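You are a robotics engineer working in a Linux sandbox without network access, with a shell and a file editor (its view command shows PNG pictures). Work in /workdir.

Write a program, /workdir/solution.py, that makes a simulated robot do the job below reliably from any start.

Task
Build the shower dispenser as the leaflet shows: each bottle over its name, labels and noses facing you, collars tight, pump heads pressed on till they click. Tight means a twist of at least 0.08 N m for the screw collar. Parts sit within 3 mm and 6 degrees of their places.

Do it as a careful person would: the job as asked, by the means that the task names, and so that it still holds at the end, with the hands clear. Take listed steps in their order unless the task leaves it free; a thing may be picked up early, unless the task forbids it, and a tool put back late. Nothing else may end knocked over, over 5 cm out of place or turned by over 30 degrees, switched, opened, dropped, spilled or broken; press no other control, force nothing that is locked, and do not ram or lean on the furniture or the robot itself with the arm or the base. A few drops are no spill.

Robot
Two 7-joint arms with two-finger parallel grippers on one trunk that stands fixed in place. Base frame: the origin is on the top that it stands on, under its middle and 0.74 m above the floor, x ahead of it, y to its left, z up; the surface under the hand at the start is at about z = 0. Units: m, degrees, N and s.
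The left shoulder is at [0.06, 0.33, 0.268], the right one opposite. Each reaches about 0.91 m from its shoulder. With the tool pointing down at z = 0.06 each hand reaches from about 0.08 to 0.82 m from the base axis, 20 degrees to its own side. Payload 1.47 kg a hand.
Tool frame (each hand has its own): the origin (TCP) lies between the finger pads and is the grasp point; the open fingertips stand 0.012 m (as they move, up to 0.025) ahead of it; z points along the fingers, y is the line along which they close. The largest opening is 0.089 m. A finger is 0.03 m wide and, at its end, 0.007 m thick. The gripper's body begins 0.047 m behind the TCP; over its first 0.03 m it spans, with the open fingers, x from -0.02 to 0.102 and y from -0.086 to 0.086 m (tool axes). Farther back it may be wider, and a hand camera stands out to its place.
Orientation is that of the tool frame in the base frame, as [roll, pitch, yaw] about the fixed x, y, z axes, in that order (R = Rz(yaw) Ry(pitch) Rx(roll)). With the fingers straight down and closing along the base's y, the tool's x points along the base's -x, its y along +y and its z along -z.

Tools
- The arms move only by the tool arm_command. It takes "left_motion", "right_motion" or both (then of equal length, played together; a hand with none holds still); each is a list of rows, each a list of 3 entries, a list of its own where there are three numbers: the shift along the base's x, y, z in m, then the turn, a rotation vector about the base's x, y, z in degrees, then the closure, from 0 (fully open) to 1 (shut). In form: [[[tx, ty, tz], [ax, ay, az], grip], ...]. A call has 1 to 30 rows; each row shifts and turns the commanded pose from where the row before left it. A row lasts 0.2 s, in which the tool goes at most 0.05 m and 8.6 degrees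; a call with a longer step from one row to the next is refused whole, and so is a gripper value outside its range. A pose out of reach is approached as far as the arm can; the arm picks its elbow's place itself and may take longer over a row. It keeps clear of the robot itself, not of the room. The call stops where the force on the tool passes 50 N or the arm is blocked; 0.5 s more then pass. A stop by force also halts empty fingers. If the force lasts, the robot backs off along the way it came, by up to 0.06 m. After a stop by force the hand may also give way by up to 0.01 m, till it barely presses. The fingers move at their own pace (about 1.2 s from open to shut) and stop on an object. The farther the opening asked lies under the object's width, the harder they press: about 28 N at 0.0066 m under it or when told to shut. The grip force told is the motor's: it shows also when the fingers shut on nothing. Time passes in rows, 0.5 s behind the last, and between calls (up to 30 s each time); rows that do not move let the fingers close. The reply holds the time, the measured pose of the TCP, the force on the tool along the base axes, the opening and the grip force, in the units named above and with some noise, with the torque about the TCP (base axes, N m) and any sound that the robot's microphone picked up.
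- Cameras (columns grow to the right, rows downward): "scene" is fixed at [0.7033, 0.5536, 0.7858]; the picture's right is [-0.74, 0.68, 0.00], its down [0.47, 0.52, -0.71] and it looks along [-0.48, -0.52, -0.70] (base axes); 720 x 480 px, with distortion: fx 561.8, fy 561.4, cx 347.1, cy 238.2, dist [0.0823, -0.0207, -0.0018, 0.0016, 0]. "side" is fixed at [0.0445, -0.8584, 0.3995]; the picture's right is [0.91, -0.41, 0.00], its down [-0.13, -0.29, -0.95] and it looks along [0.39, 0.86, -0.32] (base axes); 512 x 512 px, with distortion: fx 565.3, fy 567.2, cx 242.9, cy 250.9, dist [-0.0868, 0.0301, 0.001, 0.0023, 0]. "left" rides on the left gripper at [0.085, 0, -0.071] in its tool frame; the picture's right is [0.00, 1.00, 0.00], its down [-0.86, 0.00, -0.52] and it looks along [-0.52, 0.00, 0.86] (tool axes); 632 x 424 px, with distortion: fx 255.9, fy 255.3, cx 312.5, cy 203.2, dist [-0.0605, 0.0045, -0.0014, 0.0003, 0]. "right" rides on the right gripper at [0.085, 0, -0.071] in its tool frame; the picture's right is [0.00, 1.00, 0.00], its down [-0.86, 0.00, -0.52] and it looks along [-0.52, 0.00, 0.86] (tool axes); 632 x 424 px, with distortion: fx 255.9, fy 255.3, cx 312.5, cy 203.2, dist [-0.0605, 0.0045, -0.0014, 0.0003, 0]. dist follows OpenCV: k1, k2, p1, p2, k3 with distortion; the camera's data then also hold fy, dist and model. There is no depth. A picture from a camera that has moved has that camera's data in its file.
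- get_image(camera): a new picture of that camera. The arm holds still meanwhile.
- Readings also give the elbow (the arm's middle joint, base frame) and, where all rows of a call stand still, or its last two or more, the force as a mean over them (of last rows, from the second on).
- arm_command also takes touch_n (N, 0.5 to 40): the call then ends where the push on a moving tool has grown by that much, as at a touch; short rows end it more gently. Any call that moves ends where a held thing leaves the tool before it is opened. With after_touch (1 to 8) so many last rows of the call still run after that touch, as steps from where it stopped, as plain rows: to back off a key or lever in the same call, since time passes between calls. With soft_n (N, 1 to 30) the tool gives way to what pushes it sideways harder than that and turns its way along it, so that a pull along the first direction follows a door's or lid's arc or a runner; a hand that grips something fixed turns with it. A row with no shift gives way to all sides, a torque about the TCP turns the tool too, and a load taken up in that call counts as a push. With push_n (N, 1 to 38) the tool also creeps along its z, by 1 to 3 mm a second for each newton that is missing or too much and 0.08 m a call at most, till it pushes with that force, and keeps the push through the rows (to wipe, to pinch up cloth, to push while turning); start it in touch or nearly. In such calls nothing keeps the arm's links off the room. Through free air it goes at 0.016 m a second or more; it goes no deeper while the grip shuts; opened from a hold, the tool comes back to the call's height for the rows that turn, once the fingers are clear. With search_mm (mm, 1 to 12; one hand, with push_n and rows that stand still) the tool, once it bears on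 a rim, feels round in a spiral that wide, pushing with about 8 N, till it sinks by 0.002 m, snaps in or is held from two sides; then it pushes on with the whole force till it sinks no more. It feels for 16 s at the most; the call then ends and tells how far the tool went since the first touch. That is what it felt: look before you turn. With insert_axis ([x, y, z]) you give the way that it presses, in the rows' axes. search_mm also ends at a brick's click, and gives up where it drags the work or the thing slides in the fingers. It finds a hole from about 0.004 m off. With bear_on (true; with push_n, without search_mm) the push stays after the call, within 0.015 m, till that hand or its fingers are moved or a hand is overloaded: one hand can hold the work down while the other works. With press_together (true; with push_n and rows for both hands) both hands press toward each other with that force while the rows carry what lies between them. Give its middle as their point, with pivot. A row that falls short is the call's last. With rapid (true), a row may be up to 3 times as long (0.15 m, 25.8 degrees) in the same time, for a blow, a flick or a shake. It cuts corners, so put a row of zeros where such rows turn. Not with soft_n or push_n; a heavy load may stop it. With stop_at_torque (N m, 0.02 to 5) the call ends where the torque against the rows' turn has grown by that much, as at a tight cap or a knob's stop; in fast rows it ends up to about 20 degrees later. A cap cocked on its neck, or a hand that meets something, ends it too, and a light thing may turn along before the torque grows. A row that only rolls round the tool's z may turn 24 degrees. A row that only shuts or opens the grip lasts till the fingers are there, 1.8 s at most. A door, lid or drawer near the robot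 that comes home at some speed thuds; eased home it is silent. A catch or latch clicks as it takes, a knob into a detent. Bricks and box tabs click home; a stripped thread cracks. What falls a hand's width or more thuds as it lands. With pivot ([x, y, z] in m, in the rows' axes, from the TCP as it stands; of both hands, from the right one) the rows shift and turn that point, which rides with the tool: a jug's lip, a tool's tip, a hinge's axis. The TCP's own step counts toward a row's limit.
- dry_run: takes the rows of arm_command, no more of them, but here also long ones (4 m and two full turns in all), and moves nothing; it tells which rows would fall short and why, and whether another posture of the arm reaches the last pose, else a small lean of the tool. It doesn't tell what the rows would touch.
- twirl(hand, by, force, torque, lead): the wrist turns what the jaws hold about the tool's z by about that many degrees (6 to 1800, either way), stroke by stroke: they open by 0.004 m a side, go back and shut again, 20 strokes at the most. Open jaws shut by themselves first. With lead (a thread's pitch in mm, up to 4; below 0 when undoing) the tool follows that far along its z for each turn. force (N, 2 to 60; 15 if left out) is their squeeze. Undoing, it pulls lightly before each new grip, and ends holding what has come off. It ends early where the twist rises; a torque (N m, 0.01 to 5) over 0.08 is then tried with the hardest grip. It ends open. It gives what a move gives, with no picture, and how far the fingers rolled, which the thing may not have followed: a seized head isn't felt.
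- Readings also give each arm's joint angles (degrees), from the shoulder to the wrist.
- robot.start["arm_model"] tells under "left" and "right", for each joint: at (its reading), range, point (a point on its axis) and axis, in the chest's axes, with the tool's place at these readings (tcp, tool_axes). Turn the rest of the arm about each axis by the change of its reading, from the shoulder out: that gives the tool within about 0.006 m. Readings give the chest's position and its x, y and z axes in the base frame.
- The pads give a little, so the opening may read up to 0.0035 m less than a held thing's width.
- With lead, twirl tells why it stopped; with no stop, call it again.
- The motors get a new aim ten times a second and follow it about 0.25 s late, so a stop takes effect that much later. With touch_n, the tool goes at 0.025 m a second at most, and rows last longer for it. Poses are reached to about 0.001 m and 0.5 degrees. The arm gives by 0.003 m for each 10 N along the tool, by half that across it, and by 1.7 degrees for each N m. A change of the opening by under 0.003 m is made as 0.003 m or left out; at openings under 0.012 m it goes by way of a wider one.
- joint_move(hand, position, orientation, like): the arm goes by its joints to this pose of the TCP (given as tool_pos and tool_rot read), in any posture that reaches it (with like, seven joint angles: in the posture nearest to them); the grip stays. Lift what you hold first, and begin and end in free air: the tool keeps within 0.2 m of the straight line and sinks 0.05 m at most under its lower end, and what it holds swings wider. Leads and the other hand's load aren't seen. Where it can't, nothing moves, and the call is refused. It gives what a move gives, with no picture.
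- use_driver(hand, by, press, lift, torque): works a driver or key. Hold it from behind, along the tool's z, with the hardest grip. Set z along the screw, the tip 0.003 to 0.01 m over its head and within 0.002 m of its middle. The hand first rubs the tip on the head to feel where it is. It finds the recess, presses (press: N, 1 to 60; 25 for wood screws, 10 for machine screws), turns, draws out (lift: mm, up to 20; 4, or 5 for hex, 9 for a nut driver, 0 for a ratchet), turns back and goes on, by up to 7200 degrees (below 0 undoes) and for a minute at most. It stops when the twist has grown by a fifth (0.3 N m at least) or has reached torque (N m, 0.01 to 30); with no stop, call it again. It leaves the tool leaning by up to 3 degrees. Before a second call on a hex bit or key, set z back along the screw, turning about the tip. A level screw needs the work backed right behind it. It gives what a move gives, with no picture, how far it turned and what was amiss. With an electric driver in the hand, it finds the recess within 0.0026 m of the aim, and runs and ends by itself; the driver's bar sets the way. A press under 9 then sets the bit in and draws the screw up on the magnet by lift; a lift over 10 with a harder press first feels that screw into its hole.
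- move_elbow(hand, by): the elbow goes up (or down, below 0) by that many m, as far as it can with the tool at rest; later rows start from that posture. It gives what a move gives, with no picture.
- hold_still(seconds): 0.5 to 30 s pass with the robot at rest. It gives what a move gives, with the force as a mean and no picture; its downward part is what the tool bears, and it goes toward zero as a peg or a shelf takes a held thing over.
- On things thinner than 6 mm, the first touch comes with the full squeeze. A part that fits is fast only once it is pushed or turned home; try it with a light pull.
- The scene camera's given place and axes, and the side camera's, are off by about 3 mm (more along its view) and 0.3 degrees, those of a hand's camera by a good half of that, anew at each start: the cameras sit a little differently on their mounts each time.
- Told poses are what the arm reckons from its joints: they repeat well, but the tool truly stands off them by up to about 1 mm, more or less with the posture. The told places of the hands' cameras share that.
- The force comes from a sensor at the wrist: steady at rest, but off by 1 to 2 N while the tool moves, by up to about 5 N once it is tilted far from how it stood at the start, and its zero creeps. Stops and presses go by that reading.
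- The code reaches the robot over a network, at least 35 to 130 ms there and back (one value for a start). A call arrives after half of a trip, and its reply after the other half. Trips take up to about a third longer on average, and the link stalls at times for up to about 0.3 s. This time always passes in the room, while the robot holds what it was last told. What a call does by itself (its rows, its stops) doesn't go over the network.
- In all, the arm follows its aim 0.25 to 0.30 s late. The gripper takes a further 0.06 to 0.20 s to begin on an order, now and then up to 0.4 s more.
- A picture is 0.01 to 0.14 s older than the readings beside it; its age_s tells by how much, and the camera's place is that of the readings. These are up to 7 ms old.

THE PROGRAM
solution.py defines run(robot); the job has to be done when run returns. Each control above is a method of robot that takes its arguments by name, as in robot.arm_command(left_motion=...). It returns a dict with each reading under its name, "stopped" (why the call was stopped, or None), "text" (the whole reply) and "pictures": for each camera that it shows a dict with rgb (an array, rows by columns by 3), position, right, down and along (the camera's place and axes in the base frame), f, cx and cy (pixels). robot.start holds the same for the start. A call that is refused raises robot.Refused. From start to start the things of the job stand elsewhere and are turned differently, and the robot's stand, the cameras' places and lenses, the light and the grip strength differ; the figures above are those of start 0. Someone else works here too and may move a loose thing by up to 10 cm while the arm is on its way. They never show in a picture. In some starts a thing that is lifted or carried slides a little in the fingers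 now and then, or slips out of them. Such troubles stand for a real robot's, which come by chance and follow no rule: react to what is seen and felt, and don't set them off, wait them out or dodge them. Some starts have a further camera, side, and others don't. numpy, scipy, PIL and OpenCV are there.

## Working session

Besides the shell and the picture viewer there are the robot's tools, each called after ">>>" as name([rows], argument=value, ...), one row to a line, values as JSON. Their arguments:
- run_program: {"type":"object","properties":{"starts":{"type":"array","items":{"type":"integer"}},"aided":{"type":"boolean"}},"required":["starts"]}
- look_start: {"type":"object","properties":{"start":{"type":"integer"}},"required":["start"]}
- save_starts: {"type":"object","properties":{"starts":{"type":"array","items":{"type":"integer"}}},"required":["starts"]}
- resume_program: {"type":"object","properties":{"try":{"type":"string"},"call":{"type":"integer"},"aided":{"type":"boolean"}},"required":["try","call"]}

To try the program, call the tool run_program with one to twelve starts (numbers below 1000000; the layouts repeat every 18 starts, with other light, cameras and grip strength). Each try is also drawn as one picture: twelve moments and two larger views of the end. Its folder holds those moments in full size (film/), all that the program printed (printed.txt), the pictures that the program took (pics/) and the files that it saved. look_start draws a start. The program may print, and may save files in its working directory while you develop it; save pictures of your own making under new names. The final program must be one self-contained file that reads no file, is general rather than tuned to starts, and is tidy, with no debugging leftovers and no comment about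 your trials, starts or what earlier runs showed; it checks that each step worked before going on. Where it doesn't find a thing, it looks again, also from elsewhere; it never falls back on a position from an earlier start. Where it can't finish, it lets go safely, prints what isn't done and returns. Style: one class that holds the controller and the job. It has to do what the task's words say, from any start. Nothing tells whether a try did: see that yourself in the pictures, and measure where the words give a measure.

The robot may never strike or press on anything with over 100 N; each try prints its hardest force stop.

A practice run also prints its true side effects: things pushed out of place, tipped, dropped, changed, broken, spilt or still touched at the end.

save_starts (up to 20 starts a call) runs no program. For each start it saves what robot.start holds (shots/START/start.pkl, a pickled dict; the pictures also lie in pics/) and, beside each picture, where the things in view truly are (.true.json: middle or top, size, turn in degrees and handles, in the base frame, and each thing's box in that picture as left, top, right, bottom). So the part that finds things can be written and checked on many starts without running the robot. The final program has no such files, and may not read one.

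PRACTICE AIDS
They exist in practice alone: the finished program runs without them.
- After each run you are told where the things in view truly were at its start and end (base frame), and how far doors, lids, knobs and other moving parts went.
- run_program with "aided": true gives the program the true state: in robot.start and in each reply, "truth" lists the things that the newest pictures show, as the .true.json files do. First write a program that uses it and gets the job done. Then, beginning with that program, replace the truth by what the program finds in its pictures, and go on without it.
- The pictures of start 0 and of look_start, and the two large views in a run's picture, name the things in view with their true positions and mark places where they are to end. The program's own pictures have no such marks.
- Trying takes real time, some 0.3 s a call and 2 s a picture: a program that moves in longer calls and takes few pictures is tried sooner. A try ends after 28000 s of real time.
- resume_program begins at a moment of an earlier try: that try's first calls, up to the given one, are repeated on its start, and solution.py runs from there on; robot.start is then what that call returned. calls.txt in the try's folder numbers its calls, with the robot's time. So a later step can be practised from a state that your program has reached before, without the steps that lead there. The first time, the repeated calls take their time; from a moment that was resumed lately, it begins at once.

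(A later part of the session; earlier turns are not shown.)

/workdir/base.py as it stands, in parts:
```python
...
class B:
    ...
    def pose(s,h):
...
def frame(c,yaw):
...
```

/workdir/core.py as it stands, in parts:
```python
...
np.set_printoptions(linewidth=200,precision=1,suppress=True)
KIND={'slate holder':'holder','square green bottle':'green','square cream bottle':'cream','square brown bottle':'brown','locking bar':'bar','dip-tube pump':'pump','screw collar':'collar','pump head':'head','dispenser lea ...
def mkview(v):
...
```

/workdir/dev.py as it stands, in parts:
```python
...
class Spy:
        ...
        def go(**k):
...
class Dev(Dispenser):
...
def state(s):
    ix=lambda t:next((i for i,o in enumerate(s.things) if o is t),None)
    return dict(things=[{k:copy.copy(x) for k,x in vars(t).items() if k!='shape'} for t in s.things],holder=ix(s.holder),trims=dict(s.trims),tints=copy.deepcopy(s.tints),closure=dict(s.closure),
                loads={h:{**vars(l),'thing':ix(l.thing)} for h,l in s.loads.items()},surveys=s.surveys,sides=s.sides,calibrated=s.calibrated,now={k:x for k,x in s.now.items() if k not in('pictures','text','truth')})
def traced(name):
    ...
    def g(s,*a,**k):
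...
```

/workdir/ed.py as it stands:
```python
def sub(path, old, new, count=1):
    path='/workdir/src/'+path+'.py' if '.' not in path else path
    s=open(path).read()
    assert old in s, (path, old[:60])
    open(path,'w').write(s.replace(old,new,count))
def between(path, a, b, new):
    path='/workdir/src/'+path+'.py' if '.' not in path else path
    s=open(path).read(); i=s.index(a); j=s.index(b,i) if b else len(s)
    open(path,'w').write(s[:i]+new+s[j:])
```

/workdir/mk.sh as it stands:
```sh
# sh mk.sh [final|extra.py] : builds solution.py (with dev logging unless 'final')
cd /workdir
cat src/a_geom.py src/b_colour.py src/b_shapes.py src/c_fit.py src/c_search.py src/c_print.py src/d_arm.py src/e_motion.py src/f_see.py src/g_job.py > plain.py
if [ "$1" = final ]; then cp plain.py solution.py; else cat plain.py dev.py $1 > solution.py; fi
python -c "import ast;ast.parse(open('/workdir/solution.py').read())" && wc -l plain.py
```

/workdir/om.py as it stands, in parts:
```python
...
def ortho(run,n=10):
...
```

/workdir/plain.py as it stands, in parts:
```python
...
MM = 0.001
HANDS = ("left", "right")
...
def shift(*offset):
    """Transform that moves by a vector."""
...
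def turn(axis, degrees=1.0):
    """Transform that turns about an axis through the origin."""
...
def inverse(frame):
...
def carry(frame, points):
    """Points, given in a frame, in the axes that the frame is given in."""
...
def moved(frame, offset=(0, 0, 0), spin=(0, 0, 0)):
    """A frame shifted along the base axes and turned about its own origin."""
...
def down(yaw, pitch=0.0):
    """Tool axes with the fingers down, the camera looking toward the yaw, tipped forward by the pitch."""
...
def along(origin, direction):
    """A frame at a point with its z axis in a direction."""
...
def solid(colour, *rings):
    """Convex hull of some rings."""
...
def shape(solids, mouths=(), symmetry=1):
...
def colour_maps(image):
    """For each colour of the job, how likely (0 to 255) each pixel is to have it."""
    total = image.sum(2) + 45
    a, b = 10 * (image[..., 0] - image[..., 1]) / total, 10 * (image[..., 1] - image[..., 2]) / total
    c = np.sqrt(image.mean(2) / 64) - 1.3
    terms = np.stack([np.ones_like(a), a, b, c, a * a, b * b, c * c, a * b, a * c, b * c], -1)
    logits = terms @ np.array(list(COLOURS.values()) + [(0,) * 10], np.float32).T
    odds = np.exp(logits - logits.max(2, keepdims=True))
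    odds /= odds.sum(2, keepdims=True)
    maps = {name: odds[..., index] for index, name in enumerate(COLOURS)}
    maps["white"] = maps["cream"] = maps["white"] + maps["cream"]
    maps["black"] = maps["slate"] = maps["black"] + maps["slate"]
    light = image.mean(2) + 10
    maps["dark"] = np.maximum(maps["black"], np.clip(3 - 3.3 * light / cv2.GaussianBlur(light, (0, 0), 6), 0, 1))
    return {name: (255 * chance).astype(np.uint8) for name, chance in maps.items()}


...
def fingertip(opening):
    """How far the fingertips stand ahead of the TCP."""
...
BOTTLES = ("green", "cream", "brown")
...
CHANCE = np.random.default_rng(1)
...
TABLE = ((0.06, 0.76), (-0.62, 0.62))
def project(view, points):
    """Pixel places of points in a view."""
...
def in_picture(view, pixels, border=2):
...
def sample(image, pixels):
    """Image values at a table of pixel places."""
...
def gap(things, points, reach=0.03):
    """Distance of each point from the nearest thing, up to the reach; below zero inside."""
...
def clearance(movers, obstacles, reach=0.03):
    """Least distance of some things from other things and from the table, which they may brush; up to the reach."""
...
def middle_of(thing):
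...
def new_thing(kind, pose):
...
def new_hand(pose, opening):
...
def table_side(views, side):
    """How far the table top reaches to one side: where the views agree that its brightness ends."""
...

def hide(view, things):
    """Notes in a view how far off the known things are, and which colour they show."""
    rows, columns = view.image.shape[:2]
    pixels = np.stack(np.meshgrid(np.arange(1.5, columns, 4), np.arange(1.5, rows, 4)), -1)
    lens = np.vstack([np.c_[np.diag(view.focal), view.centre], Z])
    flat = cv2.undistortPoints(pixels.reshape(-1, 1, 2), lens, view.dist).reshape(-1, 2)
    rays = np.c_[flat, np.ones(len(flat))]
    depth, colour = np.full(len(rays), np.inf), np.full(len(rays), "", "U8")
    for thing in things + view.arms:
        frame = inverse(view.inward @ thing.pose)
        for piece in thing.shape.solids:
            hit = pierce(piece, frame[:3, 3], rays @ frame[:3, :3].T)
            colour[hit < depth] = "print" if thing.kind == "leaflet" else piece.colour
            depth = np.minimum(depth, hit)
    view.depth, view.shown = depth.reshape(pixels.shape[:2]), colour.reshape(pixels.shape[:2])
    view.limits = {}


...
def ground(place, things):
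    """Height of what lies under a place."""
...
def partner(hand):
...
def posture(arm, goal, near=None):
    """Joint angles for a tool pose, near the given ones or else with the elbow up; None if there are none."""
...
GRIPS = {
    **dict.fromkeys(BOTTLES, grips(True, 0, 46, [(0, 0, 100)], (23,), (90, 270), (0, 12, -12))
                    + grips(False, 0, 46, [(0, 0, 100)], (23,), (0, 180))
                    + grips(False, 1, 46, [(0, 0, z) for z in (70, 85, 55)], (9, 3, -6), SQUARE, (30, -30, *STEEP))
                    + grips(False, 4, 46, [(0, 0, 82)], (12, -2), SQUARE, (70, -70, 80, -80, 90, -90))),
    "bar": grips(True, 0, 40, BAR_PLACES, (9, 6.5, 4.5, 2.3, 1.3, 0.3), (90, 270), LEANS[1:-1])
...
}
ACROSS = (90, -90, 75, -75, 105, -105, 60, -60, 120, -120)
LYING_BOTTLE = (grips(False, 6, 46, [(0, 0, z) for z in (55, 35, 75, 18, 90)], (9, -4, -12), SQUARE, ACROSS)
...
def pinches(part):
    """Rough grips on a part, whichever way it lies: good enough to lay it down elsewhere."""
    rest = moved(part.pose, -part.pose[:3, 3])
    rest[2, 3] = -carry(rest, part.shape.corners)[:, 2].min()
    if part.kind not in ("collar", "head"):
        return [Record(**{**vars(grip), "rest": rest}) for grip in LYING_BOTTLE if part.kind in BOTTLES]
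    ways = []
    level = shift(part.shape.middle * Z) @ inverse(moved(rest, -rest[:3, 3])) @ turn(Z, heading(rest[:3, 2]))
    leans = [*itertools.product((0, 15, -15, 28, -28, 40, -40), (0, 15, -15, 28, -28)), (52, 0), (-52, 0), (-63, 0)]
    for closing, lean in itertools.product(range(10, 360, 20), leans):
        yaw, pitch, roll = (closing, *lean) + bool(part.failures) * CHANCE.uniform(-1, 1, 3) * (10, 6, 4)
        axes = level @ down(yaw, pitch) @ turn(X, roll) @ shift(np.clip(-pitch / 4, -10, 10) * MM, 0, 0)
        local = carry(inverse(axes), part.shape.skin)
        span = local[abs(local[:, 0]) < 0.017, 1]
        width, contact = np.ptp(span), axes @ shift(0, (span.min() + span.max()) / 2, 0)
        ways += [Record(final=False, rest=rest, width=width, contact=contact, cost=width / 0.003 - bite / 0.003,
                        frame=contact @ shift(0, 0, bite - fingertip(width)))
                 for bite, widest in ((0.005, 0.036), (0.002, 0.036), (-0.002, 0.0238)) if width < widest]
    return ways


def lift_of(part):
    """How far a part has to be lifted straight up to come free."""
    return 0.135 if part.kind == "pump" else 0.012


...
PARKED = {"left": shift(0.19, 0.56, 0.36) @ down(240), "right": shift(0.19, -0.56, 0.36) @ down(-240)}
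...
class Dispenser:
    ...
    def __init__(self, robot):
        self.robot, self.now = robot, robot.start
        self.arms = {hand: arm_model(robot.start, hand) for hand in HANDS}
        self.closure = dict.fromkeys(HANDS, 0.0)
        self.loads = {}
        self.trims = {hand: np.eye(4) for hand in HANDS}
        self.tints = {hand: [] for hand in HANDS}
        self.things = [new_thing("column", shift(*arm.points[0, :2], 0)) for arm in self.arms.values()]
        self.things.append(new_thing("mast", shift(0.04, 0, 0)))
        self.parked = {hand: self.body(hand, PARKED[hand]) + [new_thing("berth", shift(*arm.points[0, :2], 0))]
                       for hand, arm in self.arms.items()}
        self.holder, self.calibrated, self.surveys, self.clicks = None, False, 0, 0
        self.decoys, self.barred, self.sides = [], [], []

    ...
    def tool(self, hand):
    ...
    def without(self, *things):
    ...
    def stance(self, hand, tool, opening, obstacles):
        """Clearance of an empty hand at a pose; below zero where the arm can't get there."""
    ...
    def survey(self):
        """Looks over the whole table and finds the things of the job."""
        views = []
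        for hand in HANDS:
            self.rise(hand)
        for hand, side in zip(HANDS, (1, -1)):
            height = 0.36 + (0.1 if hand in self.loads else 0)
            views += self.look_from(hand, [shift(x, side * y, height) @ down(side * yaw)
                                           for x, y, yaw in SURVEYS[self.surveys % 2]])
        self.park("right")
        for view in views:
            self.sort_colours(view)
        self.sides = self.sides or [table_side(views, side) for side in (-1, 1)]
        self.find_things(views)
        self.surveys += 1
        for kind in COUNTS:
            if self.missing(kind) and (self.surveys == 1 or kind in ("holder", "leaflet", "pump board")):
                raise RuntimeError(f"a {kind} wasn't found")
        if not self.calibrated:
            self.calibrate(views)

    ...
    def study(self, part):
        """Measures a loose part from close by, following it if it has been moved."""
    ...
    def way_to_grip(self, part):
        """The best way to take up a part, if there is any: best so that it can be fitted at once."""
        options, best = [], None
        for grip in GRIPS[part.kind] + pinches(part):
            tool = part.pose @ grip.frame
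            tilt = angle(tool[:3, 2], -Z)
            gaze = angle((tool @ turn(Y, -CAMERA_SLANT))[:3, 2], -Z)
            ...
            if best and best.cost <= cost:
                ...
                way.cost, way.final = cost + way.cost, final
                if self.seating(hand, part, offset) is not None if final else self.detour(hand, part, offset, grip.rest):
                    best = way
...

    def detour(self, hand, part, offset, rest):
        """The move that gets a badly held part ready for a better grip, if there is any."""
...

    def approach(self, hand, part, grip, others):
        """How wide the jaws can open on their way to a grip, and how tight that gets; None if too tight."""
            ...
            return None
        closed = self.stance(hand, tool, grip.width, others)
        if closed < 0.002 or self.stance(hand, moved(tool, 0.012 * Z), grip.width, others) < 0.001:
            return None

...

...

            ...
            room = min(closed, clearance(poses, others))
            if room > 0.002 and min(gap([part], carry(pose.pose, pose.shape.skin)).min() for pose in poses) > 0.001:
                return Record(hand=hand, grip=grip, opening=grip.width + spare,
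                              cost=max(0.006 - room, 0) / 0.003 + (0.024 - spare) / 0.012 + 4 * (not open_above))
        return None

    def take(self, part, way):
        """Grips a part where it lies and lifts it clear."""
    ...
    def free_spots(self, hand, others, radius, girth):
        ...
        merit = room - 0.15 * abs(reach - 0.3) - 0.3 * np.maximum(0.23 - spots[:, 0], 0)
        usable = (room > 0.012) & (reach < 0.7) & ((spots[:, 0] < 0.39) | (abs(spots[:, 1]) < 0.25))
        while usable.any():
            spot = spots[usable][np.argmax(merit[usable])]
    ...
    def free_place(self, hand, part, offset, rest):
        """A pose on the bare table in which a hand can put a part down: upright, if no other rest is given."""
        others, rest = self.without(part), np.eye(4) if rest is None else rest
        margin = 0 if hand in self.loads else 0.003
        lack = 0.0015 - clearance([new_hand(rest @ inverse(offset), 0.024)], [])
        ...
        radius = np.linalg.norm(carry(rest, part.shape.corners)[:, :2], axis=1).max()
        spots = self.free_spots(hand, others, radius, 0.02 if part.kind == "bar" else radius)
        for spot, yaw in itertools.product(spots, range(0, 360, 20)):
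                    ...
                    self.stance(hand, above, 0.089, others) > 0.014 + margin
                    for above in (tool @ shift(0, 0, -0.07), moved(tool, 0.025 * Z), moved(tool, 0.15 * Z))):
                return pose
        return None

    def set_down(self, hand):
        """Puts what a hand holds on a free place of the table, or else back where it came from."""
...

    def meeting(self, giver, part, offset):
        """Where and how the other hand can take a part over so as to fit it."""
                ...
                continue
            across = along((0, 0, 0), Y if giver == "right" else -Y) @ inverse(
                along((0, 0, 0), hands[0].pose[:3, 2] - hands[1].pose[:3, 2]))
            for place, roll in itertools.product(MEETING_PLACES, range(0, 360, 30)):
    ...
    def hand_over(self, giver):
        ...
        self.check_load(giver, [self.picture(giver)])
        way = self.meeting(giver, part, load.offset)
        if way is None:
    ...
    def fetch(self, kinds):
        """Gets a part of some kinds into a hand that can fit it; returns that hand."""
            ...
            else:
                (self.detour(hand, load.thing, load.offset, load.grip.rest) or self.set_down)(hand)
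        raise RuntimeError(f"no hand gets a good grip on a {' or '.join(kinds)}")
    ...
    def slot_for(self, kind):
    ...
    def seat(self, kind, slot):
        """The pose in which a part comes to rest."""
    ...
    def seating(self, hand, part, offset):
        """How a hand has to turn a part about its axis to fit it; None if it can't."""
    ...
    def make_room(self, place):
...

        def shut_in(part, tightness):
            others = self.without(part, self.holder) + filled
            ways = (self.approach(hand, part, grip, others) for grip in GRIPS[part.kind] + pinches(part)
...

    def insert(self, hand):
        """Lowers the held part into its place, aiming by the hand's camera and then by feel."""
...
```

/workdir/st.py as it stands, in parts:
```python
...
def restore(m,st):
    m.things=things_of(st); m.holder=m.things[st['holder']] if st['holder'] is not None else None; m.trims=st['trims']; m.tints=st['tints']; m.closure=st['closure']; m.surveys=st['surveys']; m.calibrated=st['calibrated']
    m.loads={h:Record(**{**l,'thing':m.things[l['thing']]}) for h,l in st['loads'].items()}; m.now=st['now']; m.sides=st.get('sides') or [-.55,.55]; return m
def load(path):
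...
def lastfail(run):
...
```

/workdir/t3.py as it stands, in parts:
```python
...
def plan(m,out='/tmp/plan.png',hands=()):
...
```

View /tmp/plan.png

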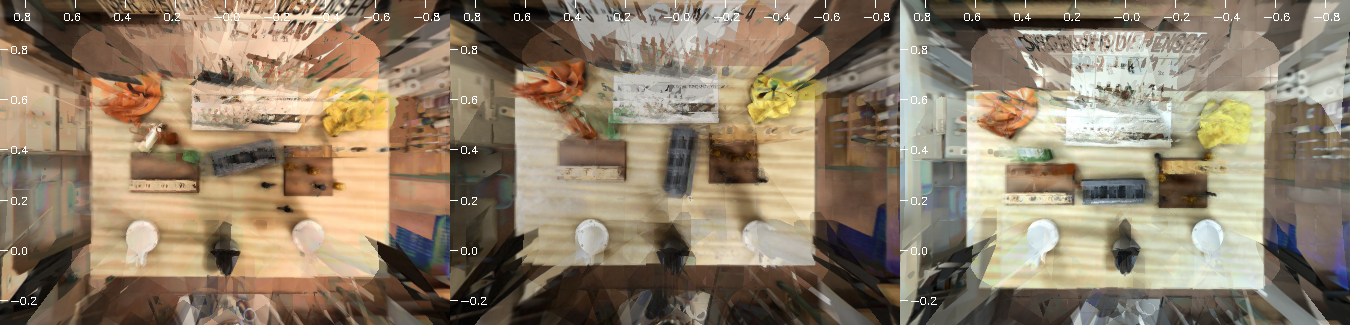

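```bash
cd /workdir && grep -n "def new_thing" -A8 src/*.py | cut -d- -f3-; cat > /tmp/e8.py <<'EOF'
import sys; sys.path.insert(0,'/workdir')
from ed import *
sub('b_colour','''    light = image.mean(2) + 10
''','''    maps["gaudy"] = np.clip((image[..., 0] - image[..., 2]) / 200, 0, 1)
    light = image.mean(2) + 10
''')
sub('c_search','''def hide(view, things):''','''def cloths(views):
    """The gaudy cloths that lie about on the table, as low blocks."""
    spots = np.stack(np.meshgrid(np.arange(*TABLE[0], 0.01), np.arange(*TABLE[1], 0.01), 0.02), -1)[:, :, 0]
    votes = np.zeros(spots.shape[:2])
    for view in views:
        pixels = project(view, spots)
        seen = in_picture(view, pixels) & (carry(view.inward, spots)[..., 2] > 0.1)
        votes += np.where(sample(view.maps["gaudy"], pixels) > 128, 1.5, -1) * seen
    patches, count = ndimage.label(ndimage.binary_opening(ndimage.uniform_filter(votes, 3) > 0.1, iterations=3))
    blocks = [shape([solid("gaudy", *(spots[patches == k + 1] * (1, 1, z) for z in (0, 3)))]) for k in range(count)]
    return [Record(kind="cloth", shape=block, pose=np.eye(4)) for block in blocks]


def hide(view, things):''')
sub('f_see','''        self.sides = self.sides or [table_side(views, side) for side in (-1, 1)]
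''','''        self.sides, self.cloths = self.sides or [table_side(views, side) for side in (-1, 1)], cloths(views)
''')
sub('e_motion','self.decoys, self.barred, self.sides = [], [], []','self.decoys, self.barred, self.sides, self.cloths = [], [], [], []')
EOF
python /tmp/e8.py && sh mk.sh && cat > /tmp/q10.py <<'EOF'
import sys; sys.path.insert(0,'/workdir')
from om import *
import warnings; warnings.simplefilter('ignore')
ims=[]
for r in sorted(glob.glob('/workdir/runs/019_*')):
    run=r.split('/')[-1]
    fs=sorted(int(f.split('/')[-1][:-4]) for f in glob.glob(r+'/views/*.pkl'))[:10]
    C=cloths([view(run,k) for k in fs]); im=ortho(run)
    for c in C:
        p=c.shape.corners; q=np.c_[(0.9-p[:,1])/.004,(1-p[:,0])/.004].astype(np.int32)
        cv2.polylines(im,[cv2.convexHull(q)],True,(255,0,0),1)
    ims.append(im[50:230,45:405])
cv2.imwrite('/tmp/plan.png',np.vstack([np.hstack(ims[i:i+4]) for i in (0,4,8)]))
EOF
python /tmp/q10.py
```

```text
src/c_search.py:1:def new_thing(kind, pose):
    return Record(kind=kind, shape=SHAPES[kind], pose=pose, quality=0.0, seen=0.0, slot=None, done=False,
                  clicked=False, sure=kind not in BOTTLES, failures=0)


def new_hand(pose, opening):
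    return Record(kind="hand", shape=hand_shape(int(np.clip(round(opening / MM), 0, 89))), pose=pose)


1925 plain.py
```

View /tmp/plan.png

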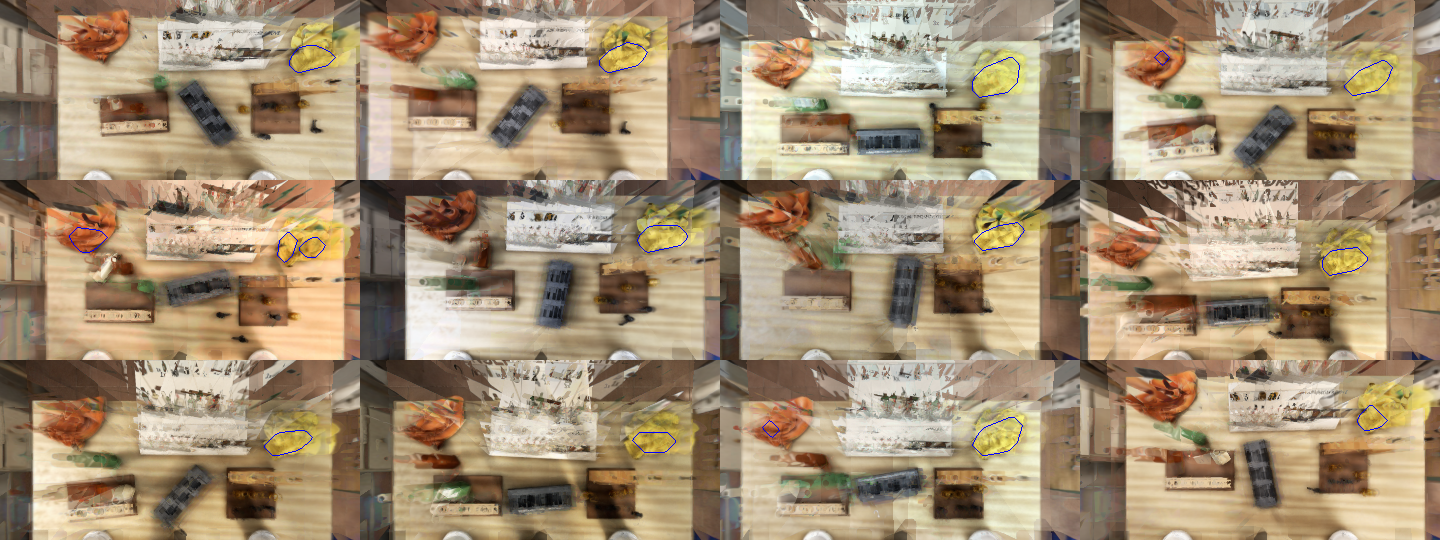

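```bash
cd /workdir && python - <<'EOF'
from ed import *
sub('b_colour','np.clip((image[..., 0] - image[..., 2]) / 200, 0, 1)','np.clip((image[..., 0] - 1.4 * image[..., 2]) / 80, 0, 1)')
EOF
sh mk.sh; python /tmp/q10.py
```

```text
1925 plain.py
```

View /tmp/plan.png

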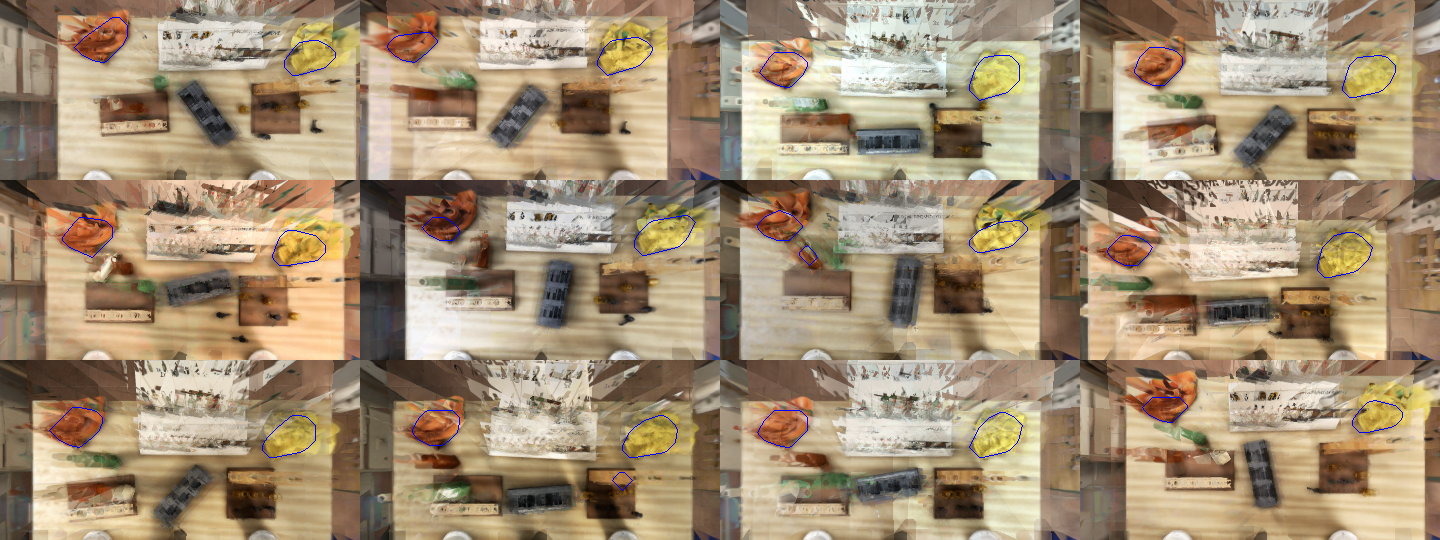

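```bash
cd /workdir && cat > /tmp/e9.py <<'EOF'
import sys; sys.path.insert(0,'/workdir')
from ed import *
between('c_search','    patches, count = ndimage.label(ndimage.binary_opening','def hide(view','''    labels, count = ndimage.label(ndimage.binary_opening(ndimage.uniform_filter(votes, 3) > 0.1, iterations=3))
    patches = [spots[ndimage.binary_dilation(labels == label + 1)] for label in range(count)]
    return [Record(kind="cloth", pose=np.eye(4), shape=shape([solid("gaudy", patch - 0.02 * Z, patch + 0.04 * Z)]))
            for patch in patches if len(patch) > 90]


''')
sub('d_arm','''    rest = moved(part.pose, -part.pose[:3, 3])
    rest[2, 3] = -carry(rest, part.shape.corners)[:, 2].min()
''','''    rest = moved(part.pose, -np.r_[middle_of(part)[:2], carry(part.pose, part.shape.corners)[:, 2].min()])
''')
sub('g_job','self.detour(hand, part, offset, grip.rest):','self.detour(hand, part, offset, grip):')
between('g_job','    def detour(self','    def approach(','''    def detour(self, hand, part, offset, grip):
        """The move that gets a badly held part ready for a better grip, if there is any."""
        if self.free_place(hand, part, offset, grip.rest) is not None:
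            return self.set_down
        if grip.rest is None and part.kind in ("pump", "collar", "head") and self.meeting(hand, part, offset, grip.width):
            return self.hand_over
        return None

''')
sub('g_job','''        if closed < 0.002 or self.stance(hand, moved(tool, 0.012 * Z), grip.width, others) < 0.001:
''','''        if closed < least or self.stance(hand, moved(tool, 0.012 * Z), grip.width, others) < least / 2:
''')
sub('g_job','''        closed = self.stance(hand, tool, grip.width, others)
''','''        closed, least = self.stance(hand, tool, grip.width, others), 0.002 / (1 + part.failures)
''')
sub('g_job','''            if room > 0.002 and min(gap''','''            if room > least and min(gap''')
sub('g_job','''                return Record(hand=hand, grip=grip, opening=grip.width + spare,
                              cost=max(0.006 - room, 0) / 0.003 + (0.024 - spare) / 0.012 + 4 * (not open_above))
        return None
''','''                cost = max(0.006 - room, 0) / 0.003 + (0.024 - spare) / 0.012 + 4 * (not open_above)
                return Record(hand=hand, grip=grip, opening=grip.width + spare, cost=cost + 3 * (gap(self.cloths, skin).min() < 0))
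        return None

    def shut_in(self, part, grips, others, tightness):
        """Tells whether the way to each of some grips is tighter than given."""
        ways = (self.approach(hand, part, grip, others) for grip in grips for hand in HANDS
                if (part.pose @ grip.frame)[2, 2] < -0.47)
        return not any(way and way.cost < tightness for way in ways)
''')
sub('g_job','''        usable = (room > 0.012) & (reach < 0.7) & ((spots[:, 0] < 0.39) | (abs(spots[:, 1]) < 0.25))
''','''        usable = (room > 0.012) & (reach < 0.7) & (gap(self.cloths, spots, 0.1) > 0.07)
''')
sub('g_job','''        others, rest = self.without(part), np.eye(4) if rest is None else rest
''','''        others, lying = self.without(part) + self.cloths, part.kind in BOTTLES and rest is not None
        rest = np.eye(4) if rest is None else rest
''')
sub('g_job','''0.02 if part.kind == "bar" else radius)''','''radius if radius < 0.05 else 0.02)''')
sub('g_job','''                    for above in (tool @ shift(0, 0, -0.07), moved(tool, 0.025 * Z), moved(tool, 0.15 * Z))):
                return pose
''','''                    for above in (tool @ shift(0, 0, -0.07), moved(tool, 0.025 * Z), moved(tool, 0.15 * Z))):
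                if not (lying and self.shut_in(new_thing(part.kind, pose), GRIPS[part.kind], others, 1.2)):
                    return pose
''')
between('g_job','    def meeting(self','            across = along(','''    def meeting(self, giver, part, offset, width):
        """Where and how the other hand can take a part over so as to fit it."""
        taker, others = partner(giver), self.without(part)
        giving = [new_hand(shift(Z) @ inverse(offset), width + spare) for spare in (0, 0.01)]
        for grip in sorted((grip for grip in GRIPS[part.kind] if grip.final), key=lambda g: g.cost + 9 * g.frame[2, 2]):
            taking = [new_hand(shift(Z) @ grip.frame @ shift(0, 0, -back), grip.width + spare)
                      for back, spare in ((0, 0), (0, 0.016), (0.015, 0.016))]
            if clearance(taking, giving) < 0.002 or self.seating(taker, part, inverse(grip.frame)) is None:
                continue
''')
sub('g_job','hands[0].pose[:3, 2] - hands[1].pose[:3, 2]','giving[0].pose[:3, 2] - grip.frame[:3, 2]')
sub('g_job','way = self.meeting(giver, part, load.offset)','way = self.meeting(giver, part, load.offset, load.grip.width)')
sub('g_job','(self.detour(hand, load.thing, load.offset, load.grip.rest)','(self.detour(hand, load.thing, load.offset, load.grip)')
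between('g_job','''
        def shut_in(part, tightness):''','    def insert(self','''        for part in [thing for thing in self.things if thing.kind in ("collar", "head") and thing.failures < 3]:
            others = self.without(part, self.holder) + filled
            if not self.shut_in(part, GRIPS[part.kind] + pinches(part), others, 0.1):
                continue
            self.study(part)
            while part.failures < 3 and self.shut_in(part, GRIPS[part.kind] + pinches(part), others, 1.2):
                way = self.way_to_grip(part)
                if way:
                    self.take(part, way)
                    self.set_down(way.hand)
                    break
                part.failures += 1

''')
EOF
python /tmp/e9.py && sh mk.sh && python - <<'EOF'
from ed import *
s=open('/workdir/dev.py').read()
s=s.replace("sides=s.sides,","sides=s.sides,cloths=s.cloths,"); open('/workdir/dev.py','w').write(s)
s=open('/workdir/st.py').read()
s=s.replace("m.sides=st.get","m.cloths=st.get('cloths',[]); m.sides=st.get"); open('/workdir/st.py','w').write(s)
EOF
cat > go.py <<'EOF'
"""python go.py RUN/state_x.pkl | RUN (last failure): plays the planner on from a saved state"""
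import sys; sys.path.insert(0,'/workdir')
from st import *
import core,glob; core.in_sight=lambda *a:1
for a in sys.argv[1:]:
    m=load(a) if '/' in a else lastfail(a); run=a.split('/')[0]
    if not m.cloths: m.cloths=cloths([view(run,k) for k in sorted(int(f.split('/')[-1][:-4]) for f in glob.glob(f'/workdir/runs/{run}/views/*.pkl'))[:10]])
    for t in m.things: t.failures=0
    m.robot.width=.013*bool(m.loads); t0=time.time()
    try: m.run()
    except SystemError as e: print(e)
    print(a,m.say,round(time.time()-t0),flush=True)
EOF
(timeout 550 python go.py 019_start86 019_start78/state_fail655.pkl 019_start76/state_slide_holder.pkl 019_start78/state_slide_holder.pkl > /tmp/a 2>&1 &  timeout 550 python go.py 019_start51/state_slide_holder.pkl 019_start86/state_slide_holder.pkl 019_start102/state_slide_holder.pkl > /tmp/b 2>&1; wait); cat /tmp/a /tmp/b
```

```text
1932 plain.py
The dispenser is built.
019_start86  brR11*P brR9*s brR0 baL1 puR0 puR0 puR0 coR3 coR2 coR3 heR1 heR1 heR1 24
Trouble: there is no way to grip a head.
resurvey
019_start78/state_fail655.pkl s heNONE 1
The dispenser is built.
019_start76/state_slide_holder.pkl  Hr3/3 grL0 brL0 crL8*s crL0 baL2 puR0 puR0 puR0 coR4[4s] coR4[4s] coR1 heR1 heR1 heR7* 67
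The dispenser is built.
019_start78/state_slide_holder.pkl  Hr14/14 grL0 crL0 brL9*s brL0 baL1 puR1 puR1 puR1 coR2 coR3 coR4 heR1 heR1 heR7* 66
The dispenser is built.
019_start51/state_slide_holder.pkl  ? coR6[5s]s ? heNONE[9s] heNONE[10s] heR17*[9s]P Hl6/6 brL0 grL0 crL0 baL4 puR0 puR1 puR1 coR3 coR2 coR0 heR1 heR3 heR1 137
The dispenser is built.
019_start86/state_slide_holder.pkl  Hr17/17 crL0 grL6*s grL0 brL8*s brL0 baL1 puR0 puR0 puR0 coR3 coR2 coR3 heR1 heR1 heR1 90
The dispenser is built.
019_start102/state_slide_holder.pkl  Hr23/23 brL0 grL0 crL0 baL1 puR1 puR1 puR1 coR1 coR3 coR3 heL6 heR3 heR5* 75
```

```bash
cd /workdir && timeout 200 python go.py 019_start78/state_take.pkl; cat > /tmp/q11.py <<'EOF'
import sys; sys.path.insert(0,'/workdir')
from st import *
m=load(f'019_start51/state_slide_holder.pkl')
part=min([t for t in m.things if t.kind=='head'],key=lambda t:np.linalg.norm(middle_of(t)[:2]-(.363,-.125))); others=m.without(part); part.pose[2,3]=0
def mk(p,nose):
    yaw,pitch,roll,aside,bite=p
    c=(0,-.024,.0165) if nose else (0,0,.017)
    axes=shift(c)@down(yaw,pitch)@turn(X,roll)@shift(aside*MM,0,0)
    local=carry(inverse(axes),part.shape.skin); span=local[abs(local[:,0])<.017,1]
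    w=np.ptp(span); return axes@shift(0,(span.min()+span.max())/2,bite*MM-fingertip(w)),w
def score(p,nose):
    f,w=mk(p,nose); tool=part.pose@f
    if w>(.012 if nose else .029) or abs(p[3])>10 or p[4]<1 or abs(p[1])>60 or abs(p[2])>50: return -1
    return min(clearance([new_hand(tool@shift(0,0,-b),w+.006) for b in (0,.015,.03,.05,.07)]+[new_hand(moved(tool,.012*Z),w)],others),.02)
rng=np.random.default_rng(0)
for nose in (0,1):
    P=[np.array([rng.uniform(0,360) if not nose else rng.choice([90,270])+rng.normal()*5,rng.uniform(-50,50),rng.uniform(-40,40),rng.uniform(-10,10),rng.uniform(1,6)]) for _ in range(900)]
    P=sorted(P,key=lambda p:-score(p,nose))[:5]
    for p in P:
        s=score(p,nose)
        for i in range(120):
            q=p+rng.normal(size=5)*(5,3,3,2,1); t=score(q,nose)
            if t>s: p,s=q,t
        f,w=mk(p,nose); print(nose,round(s*1e3,1),p,round(w*1e3,1),(part.pose@f)[:3,2]*10,(part.pose@f)[:3,0]*10,flush=True)
EOF
timeout 370 python /tmp/q11.py
```

```text
The dispenser is built.
019_start78/state_take.pkl  heR7* 3
0 8.9 [ 94.6 -10.3  10.4  -7.6   1.6] 25.0 [-1.9 -1.7 -9.7] [-9.8  0.6  1.8]
0 9.1 [100.7  -8.3  12.3  -5.9   2. ] 25.0 [-1.3 -2.2 -9.7] [-9.9 -0.4  1.4]
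0 8.6 [105.8  -5.9  15.9  -8.9   1.6] 25.2 [-0.6 -2.9 -9.6] [-9.9 -1.3  1. ]
0 5.3 [116.9 -19.8  21.7   4.    1.6] 26.7 [-1.8 -4.5 -8.7] [-8.9 -3.   3.4]
0 5.7 [119.3 -25.1  18.5   5.    1.7] 27.6 [-2.6 -4.4 -8.6] [-8.5 -3.2  4.2]
1 4.5 [275.7  -7.5 -35.2  -7.2   1.3] 9.8 [ 0.8 -5.8 -8.1] [ 9.9 -0.5  1.3]
1 4.7 [277.3  -6.1 -35.7  -7.3   1. ] 10.6 [ 0.8 -5.9 -8.1] [ 9.9 -0.2  1.1]
1 3.8 [275.9  -9.7 -32.1  -4.4   1.9] 11.3 [ 1.2 -5.4 -8.3] [ 9.8 -0.4  1.7]
1 4.3 [86.7 -8.6 43.3  8.8  1.1] 11.2 [-2.5 -6.5 -7.2] [-9.7  2.   1.5]
1 0.6 [257.7  -3.1 -29.1  -8.8   1.3] 9.8 [-1.3 -4.7 -8.7] [ 9.3 -3.5  0.5]
```

```bash
cd /workdir && cat > /tmp/e10.py <<'EOF'
import sys; sys.path.insert(0,'/workdir')
from ed import *
between('d_arm','''    leans = [*itertools.product((0, 15''','def lift_of','''    for closing, (pitch, roll, aside) in itertools.product(range(10, 360, 20), PINCH_LEANS):
        yaw, pitch, roll = (closing, pitch, roll) + bool(part.failures) * CHANCE.uniform(-1, 1, 3) * (10, 6, 4)
        axes = level @ down(yaw, pitch) @ turn(X, roll) @ shift(np.clip(aside - pitch / 4, -10, 10) * MM, 0, 0)
        local = carry(inverse(axes), part.shape.skin)
        _, span, depth = local[abs(local[:, 0]) < 0.017].T
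        width, contact = np.ptp(span), axes @ shift(0, (span.min() + span.max()) / 2, 0)
        needed = max(depth[abs(span - end) < 0.001].min() for end in (span.min(), span.max()))
        ways += [Record(final=False, rest=rest, width=width, contact=contact, cost=(width - bite) / 0.003 + abs(aside) / 9,
                        frame=contact @ shift(0, 0, bite - fingertip(width)))
                 for bite in (0.005, 0.002, -0.002, -0.004) if width < 0.036 and bite > min(needed + 0.003, 0.001)]
    return ways


''')
sub('d_arm','''ACROSS = (90,''','''PINCH_LEANS = [*itertools.product((0, 15, -15, 28, -28, 40, -40), (0, 15, -15, 28, -28), (0,)), (52, 0, 0), (-52, 0, 0),
               (-63, 0, 0), *itertools.product((9, -9), (0, 9, -9), (9, -9))]
ACROSS = (90,''')
EOF
python /tmp/e10.py && sh mk.sh && cat > /tmp/q12.py <<'EOF'
import sys; sys.path.insert(0,'/workdir')
from st import *
for r in ('019','018','017'):
  m=load(f'{r}_start51/state_holder_grip.pkl' if 0 else f'{r}_start51/state_calibrate.pkl' if r!='019' else '019_start51/state_slide_holder.pkl')
  part=min([t for t in m.things if t.kind=='head'],key=lambda t:np.linalg.norm(middle_of(t)[:2]-(.363,-.125)))
  for f in (0,1):
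    part.failures=f; t0=time.time(); w=m.way_to_grip(part)
    print(r,part.pose[:3,3]*1e3,len(pinches(part)),w and (w.cost,w.opening,w.grip.width,(part.pose@w.grip.frame)[:3,2:]*(10,1e3)), time.time()-t0)
m=lastfail('019_start51'); part=[t for t in m.things if t.kind=='head' and t.slot is None][0]; part.failures=1; print(m.way_to_grip(part) is not None)
EOF
timeout 500 python /tmp/q12.py | tr -s ' \n' ' ' | sed 's/ 01/\n01/g'
```

```text
1934 plain.py
019 [ 378.7 -126.8 -1. ] 1332 (np.float64(15.50250351798882), np.float64(0.04889386596642864), np.float64(0.02489386596642864), array([[ -1.7, 389.2], [ -1.4, -125.4], [ -9.8, 31.4]])) 8.16152572631836
019 [ 378.7 -126.8 -1. ] 1429 (np.float64(8.620301025988795), 0.048, 0.024, array([[ -1.7, 390.1], [ 0.3, -128.5], [ -9.8, 35.2]])) 2.8829689025878906
018 [ 379.8 -127.4 -0.6] 1463 (np.float64(6.843008231867828), 0.048, 0.024, array([[ -1.5, 390.2], [ 0. , -128.1], [ -9.9, 35.9]])) 2.3737998008728027
018 [ 379.8 -127.4 -0.6] 1469 (np.float64(7.339944053168422), 0.048, 0.024, array([[ -1.5, 390.7], [ 0. , -128.1], [ -9.9, 38.8]])) 2.028301239013672
017 [ 380.1 -127. -0.3] 1418 (np.float64(15.309495528745838), np.float64(0.04900241568234767), np.float64(0.025002415682347675), array([[ -1.6, 389.8], [ -1.5, -124.9], [ -9.8, 32.1]])) 7.9516613483428955
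017 [ 380.1 -127. -0.3] 1424 (np.float64(15.809543314964486), np.float64(0.048913504615567885), np.float64(0.024913504615567884), array([[ -0.9, 389.2], [ -1.6, -124.1], [ -9.8, 32.6]])) 7.725286483764648 True 
```

```bash
cd /workdir; cat mc.py; python sl.py 019 2>&1 | cut -c1-200 | head -30
```

```text
# python mc.py RUN kind n seed: how often a dropped part can't be gripped
from t3 import *
run,kind,n,seed=sys.argv[1],sys.argv[2],int(sys.argv[3]),int(sys.argv[4]); R=np.random.default_rng(seed)
m=load(f'{run}/state_press.pkl'); m.things=[t for t in m.things if t.kind!='head']; base=list(m.things)
RESTS={'head':[turn(Y,90)@turn(Z,-12)@turn(X,0),turn(Y,-90)@turn(Z,12),turn(X,180),turn(X,21),turn(Y,75)@turn(Z,-12)],'collar':[np.eye(4),turn(X,90),turn(X,90),turn(X,180)]}[kind]
out=[];bad=[]
while len(out)<n:
    k=R.integers(len(RESTS)); P=shift(R.uniform(.12,.48),R.uniform(-.5,.25),0)@turn(Z,R.uniform(0,360))@RESTS[k]
    fl=ground(P[:3,3]+.05*Z,base); P[2,3]=fl-carry(P,SHAPES[kind].corners)[:,2].min()
    p=new_thing(kind,P)
    if gap(base,carry(P,p.shape.skin)).min()<-.0005 or blocked(P[:3,3]+.5*Z,P[None,:3,3]+.02*Z,base)[0]: continue
    m.things=base+[p]; t0=time.time(); w=Dispenser.way_to_grip(m,p); out.append(w.cost if w else np.nan)
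    if not w:
        near=min((gap([t],carry(P,p.shape.skin),.2).min(),t.kind) for t in base)
        print('NONE',k,middle_of(p)*1e3,'%.0f %s %.0fs'%(near[0]*1e3,near[1],time.time()-t0),flush=True); bad.append(p)
print(run,kind,'none',len(bad),'of',n,'cost',np.nanpercentile(out,[25,50,75,90])); pickle.dump([p.pose for p in bad],open(f'/tmp/bad_{run}_{kind}.pkl','wb'))
m.things=base+bad; plan(m,f'/tmp/mc_{kind}.png')
019_start102
   573 head q0.45 d[ 2  0 -2] r[0 3 0] E[-0.2 -1.6  1.5]
   583 head q0.55 d[1 0 1] r[0 0 0] E[-1.1 -0.2 -2.1]
   586 head q0.61 d[0 0 0] r[ 0 -1  0] E[-0.6 -0.4 -2.1]
   606 head q0.63 d[0 0 0] r[0 0 0] E[-0.3 -0.5 -2.3]
019_start103
   158 brown q0.40 d[1 0 0] r[0 0 0] E[-0.4 -0.6 -2.3]
   161 brown q0.38 d[-1  0  0] r[0 0 0] E[-0.3 -1.1 -2.2]
   513 head q0.57 d[0 0 0] r[0 0 6] E[ 0.5  1.8 -0.1]
   540 head q0.32 d[ 0  0 -5] r[ 0  0 -3] E[ 0.4  1.3 -0.6]
   572 head q0.46 d[0 0 2] r[  9   1 -25] E[-0.4  0.2 -3.2]
   581 head q0.39 d[ 0  0 -1] r[-1  4 -1] E[-0.2  2.9  0.9]
   591 head q0.62 d[1 0 1] r[ 0  0 -1] E[-0.9  0.8  2.2]
   594 head q0.54 d[0 0 0] r[0 0 0] E[-0.7  0.5  2.1]
019_start51
   98 brown q0.65 d[2 1 0] r[0 1 0] E[ 0.5 -0.8 -2.4]
   101 brown q0.69 d[ 0 -1  0] r[0 0 0] E[ 0.9 -0.8 -2.2]
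   132 green q0.61 d[0 0 0] r[0 0 0] E[-0.6 -1.7 -1.3]
   521 head q0.63 d[-1  0 -1] r[ 1  0 -5] E[-0.1 -0.  -0.7]
019_start56
   158 green slipped
   207 brown q0.43 d[-2  0  1] r[ 0 -1  0] E[-1.7 -1.  -1.9]
   269 green q0.52 d[1 0 0] r[0 0 0] E[-0.7  0.1 -2.2]
   331 pump q0.58 d[0 0 0] r[0 1 0] E[-2.3  0.7 -0.7]
   430 collar q0.45 d[0 0 0] r[0 0 0] E[-2.   0.7 -0.9]
   728 head q0.68 d[-2  0  3] r[ 0 -3 -3] E[ 0.   1.  -0.3]
   799 head q0.63 d[1 0 0] r[0 0 0] E[ 1.2  0.6 -2. ]
   824 head q0.54 d[ 0  0 -2] r[ 0 -4 -4] E[ 0.5  0.2 -2.3]
019_start76
   113 brown q0.38 d[0 0 7] r[0 0 0] E[ 0.1 -0.4 -1.1]
```

```bash
cd /workdir && cat t3.py | head -20; cat > mc2.py <<'EOF'
# python mc2.py kind n seed RUN..: can a dropped part be fetched at its stage of the job?
from t3 import *
import core,glob,copy,io,contextlib; core.in_sight=lambda *a:1
kind,n,seed=sys.argv[1],int(sys.argv[2]),int(sys.argv[3]); R=np.random.default_rng(seed)
RESTS={'head':[turn(Y,90)@turn(Z,-12),turn(Y,-90)@turn(Z,12),turn(X,180),turn(X,21),turn(Y,75)@turn(Z,-12)],'collar':[np.eye(4),turn(X,90),turn(X,90),turn(X,180)],
 'brown':[turn(X,90),turn(Y,90)],'bar':[np.eye(4)],'pump':[turn(X,86)]}[kind]
ORDER=['green','cream','brown','bar','pump','collar','head']; nbad=0; N=0
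for run in sys.argv[4:]:
  first=load(f'{run}/state_make_room.pkl')
  C=cloths([view(run,k) for k in sorted(int(f.split('/')[-1][:-4]) for f in glob.glob(f'/workdir/runs/{run}/views/*.pkl'))[:10]])
  k=0
  while k<n:
    m=load(f'{run}/state_make_room.pkl'); m.cloths=C
    for h in HANDS: m.robot.put(h,PARKED[h],posture(m.arms[h],PARKED[h]))
    m.now=m.robot.now
    for kk in ORDER[:ORDER.index(kind)]:
        for t in [t for t in m.things if t.kind==kk]:
            s=m.slot_for(kk); t.pose=m.seat(kk,s); t.slot=s; t.done=True
    same=[t for t in m.things if t.kind==kind]; p=same[0]
    for t in same[1:]: s=m.slot_for(kind); t.pose=m.seat(kind,s); t.slot=s; t.done=True
    base=m.without(p); a=R.uniform(0,1.3); c=middle_of(p)*(1-a)+middle_of(m.holder)*a+R.normal(size=3)*.07
    P=turn(Z,R.uniform(0,360))@RESTS[R.integers(len(RESTS))]; P=moved(P,c-carry(P,p.shape.middle))
    fl=ground(c*(1,1,0)+.05*Z,base); P=moved(P,(fl-carry(P,p.shape.corners)[:,2].min())*Z); p.pose=P
    if gap(base+C,carry(P,p.shape.skin)).min()<-.0005 or c[0]<.1: continue
    k+=1; N+=1; t0=time.time(); errs=[]
    for i in range(4):
        try: m.fetch((kind,)); break
        except RuntimeError as e: errs.append(str(e)[:28])
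    else:
        nbad+=1; near=min((gap([t],carry(P,p.shape.skin),.2).min(),t.kind) for t in base if t.kind!='bottle board' or fl<.004)
        print('FAIL',run[-8:],k,carry(P,p.shape.middle)*1e3,'z',P[:3,2]*10,'%.0f %s'%(near[0]*1e3,near[1]),m.say[:70],set(errs),flush=True)
        p.pose=P; pickle.dump((m.things,C,m.sides),open(f'/tmp/bad_{kind}_{run[-8:]}_{k}.pkl','wb')); plan(m,f'/tmp/bad_{kind}_{run[-8:]}_{k}.png'); continue
    if errs or m.say.count(' ')>3: print('  ok',run[-8:],k,m.say,errs,flush=True)
print(kind,'bad',nbad,'of',N)
EOF
RUNS="019_start51 019_start76 019_start91 019_start93 019_start99 019_start103"; rm -f /tmp/bad_*; (timeout 560 python mc2.py brown 6 1 $RUNS > /tmp/a 2>&1 & (timeout 200 python mc2.py bar 6 1 $RUNS; timeout 360 python mc2.py pump 4 1 $RUNS) > /tmp/b 2>&1; wait); cut -c1-230 /tmp/a /tmp/b
```

```text
from st import *
def plan(m,out='/tmp/plan.png',hands=()):
    im=np.full((520,760,3),255,np.uint8)
    P=lambda p:np.c_[380-p[:,1]*700,500-p[:,0]*700].astype(np.int32)
    for t in sorted(list(m.things)+list(hands),key=lambda t:middle_of(t)[2]):
        for s in t.shape.solids:
            cv2.polylines(im,[cv2.convexHull(P(carry(t.pose,s.corners)))],True,(0,0,255) if t.kind=='head' else (0,160,220) if t.kind=='collar' else (200,0,0) if t.kind=='hand' else (90,90,90),1)
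    cv2.imwrite(out,im); return im
if __name__=='__main__':
    m=M(Fake()); m.T=fitted(33)[0]; m.say=''
    m.survey(); a=plan(m); m.turn_holder(); b=plan(m)
    cv2.imwrite('/tmp/plan.png',np.hstack([a[80:,150:650],b[80:,150:650]]))
FAIL _start51 5 [227.5 267.4  46.3] z [-8.1 -5.9  0. ] -0 bar  brL12*P brL12*P brL12*P brL12*P brL12*P brL12*P brL12*P brL12*P brL12 {'no hand gets a good grip on '}
FAIL _start76 1 [562.7 167.9  22.8] z [10.   0.1  0. ] 10 leaflet  brNONE brNONE brNONE brNONE {'there is no way to grip a br'}
FAIL _start91 1 [317.9 -14.3  57.9] z [-9.9 -1.3  0. ] -0 holder  brR13*P brR11*P brR11*P brR11*P brR11*P brR11*P brR11*P brR11*P brR11 {'no hand gets a good grip on '}
FAIL _start91 3 [228.  115.   22.8] z [ 3.2 -9.5  0. ] 2 holder  brNONE brNONE brNONE brNONE {'there is no way to grip a br'}
FAIL _start91 6 [319.3  41.3  57.9] z [-9.3 -3.7  0. ] -0 cream  brL13*P brL11*P brL11*P brL11*P brL11*P brL11*P brL11*P brL11*P brL11 {'no hand gets a good grip on '}
FAIL _start93 6 [320.6 365.6  30.8] z [-10.    0.8   0. ] 18 bar  brL11*P brL11*P brL11*P brL11*P brL11*P brL11*P brL11*P brL11*P brL11 {'no hand gets a good grip on '}
FAIL _start99 1 [ 400.6 -173.1   57.8] z [-5.  -8.6  0. ] -0 holder  brR12*P brR11*P brR11*P brR11*P brR11*P brR11*P brR11*P brR11*P brR11 {'no hand gets a good grip on '}
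brown bad 7 of 36
FAIL _start91 3 [195.5 277.   12. ] z [ 0.  0. 10.] 58 column  baNONE baNONE baNONE baNONE {'there is no way to grip a ba'}
FAIL _start99 6 [ 367.2 -158.7   39. ] z [ 0.  0. 10.] -0 holder  baNONE[4s] baNONE[4s] baNONE[4s] baNONE[3s] {'there is no way to grip a ba'}
FAIL start103 5 [365.4 -40.4   4. ] z [ 0.  0. 10.] -0 holder  baNONE baNONE baNONE baNONE {'there is no way to grip a ba'}
bar bad 3 of 36
FAIL _start51 1 [334.7 -76.8  43. ] z [-8.6 -5.1  0.7] 3 holder  puNONE[3s] puNONE[3s] puNONE[3s] puNONE[3s] {'there is no way to grip a pu'}
FAIL _start51 2 [ 420.9 -152.3   25.9] z [-5.3  8.4  0.7] 2 leaflet  puNONE[3s] puNONE[3s] puNONE[3s] puNONE[3s] {'there is no way to grip a pu'}
FAIL _start51 4 [283.3 -90.8   8. ] z [-9.4  3.2  0.7] 1 holder  puNONE puNONE puNONE puNONE {'there is no way to grip a pu'}
FAIL _start76 1 [312.4 -81.2   8. ] z [-0.  10.   0.7] 3 holder  puNONE puNONE puNONE puNONE {'there is no way to grip a pu'}
FAIL _start76 2 [ 312.1 -151.2    8. ] z [-0.4 10.   0.7] 5 holder  puNONE puNONE puNONE puNONE {'there is no way to grip a pu'}
FAIL _start76 3 [ 399.  -138.1   43. ] z [-0.7 -9.9  0.7] 0 holder  puNONE[3s] puNONE[3s] puNONE[3s] puNONE[3s] {'there is no way to grip a pu'}
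FAIL _start76 4 [ 583.9 -127.1   11. ] z [-9.4 -3.4  0.7] -0 leaflet  {'no camera gets a close view '}
FAIL _start91 3 [ 299.1 -124.    15.9] z [ 8.4 -5.4  0.7] -0 pump board  puNONE puNONE puNONE puNONE {'there is no way to grip a pu'}
FAIL _start93 1 [ 262.2 -241.1   15.8] z [ 7.4 -6.7  0.7] -0 pump board  puNONE puNONE puNONE puNONE {'there is no way to grip a pu'}
FAIL _start93 2 [522.1 -88.1  10.9] z [ 5.5 -8.4  0.7] 0 leaflet  {'no camera gets a close view '}
FAIL _start93 3 [ 238.4 -270.3   15.8] z [8.1 5.8 0.7] -0 pump board  puNONE puNONE puNONE puNONE {'there is no way to grip a pu'}
FAIL _start99 1 [394.5 -86.9  43. ] z [-10.    0.3   0.7] 1 holder  puNONE[4s] puNONE[4s] puNONE[4s] puNONE[4s] {'there is no way to grip a pu'}
FAIL _start99 2 [ 346.4 -186.3    8. ] z [ 6.9 -7.2  0.7] 2 pump board  puNONE puNONE puNONE puNONE {'there is no way to grip a pu'}
FAIL _start99 3 [ 430.4 -155.5   43. ] z [9.  4.4 0.7] 1 holder  puNONE[4s] puNONE[4s] puNONE[4s] puNONE[4s] {'there is no way to grip a pu'}
  ok start103 2  puNONE[4s] puNONE[4s] puR14* ['there is no way to grip a pu', 'there is no way to grip a pu']
FAIL start103 4 [ 426.  -200.5   16. ] z [4.8 8.7 0.7] -0 pump board  puNONE puNONE puNONE puNONE {'there is no way to grip a pu'}
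pump bad 15 of 24
```

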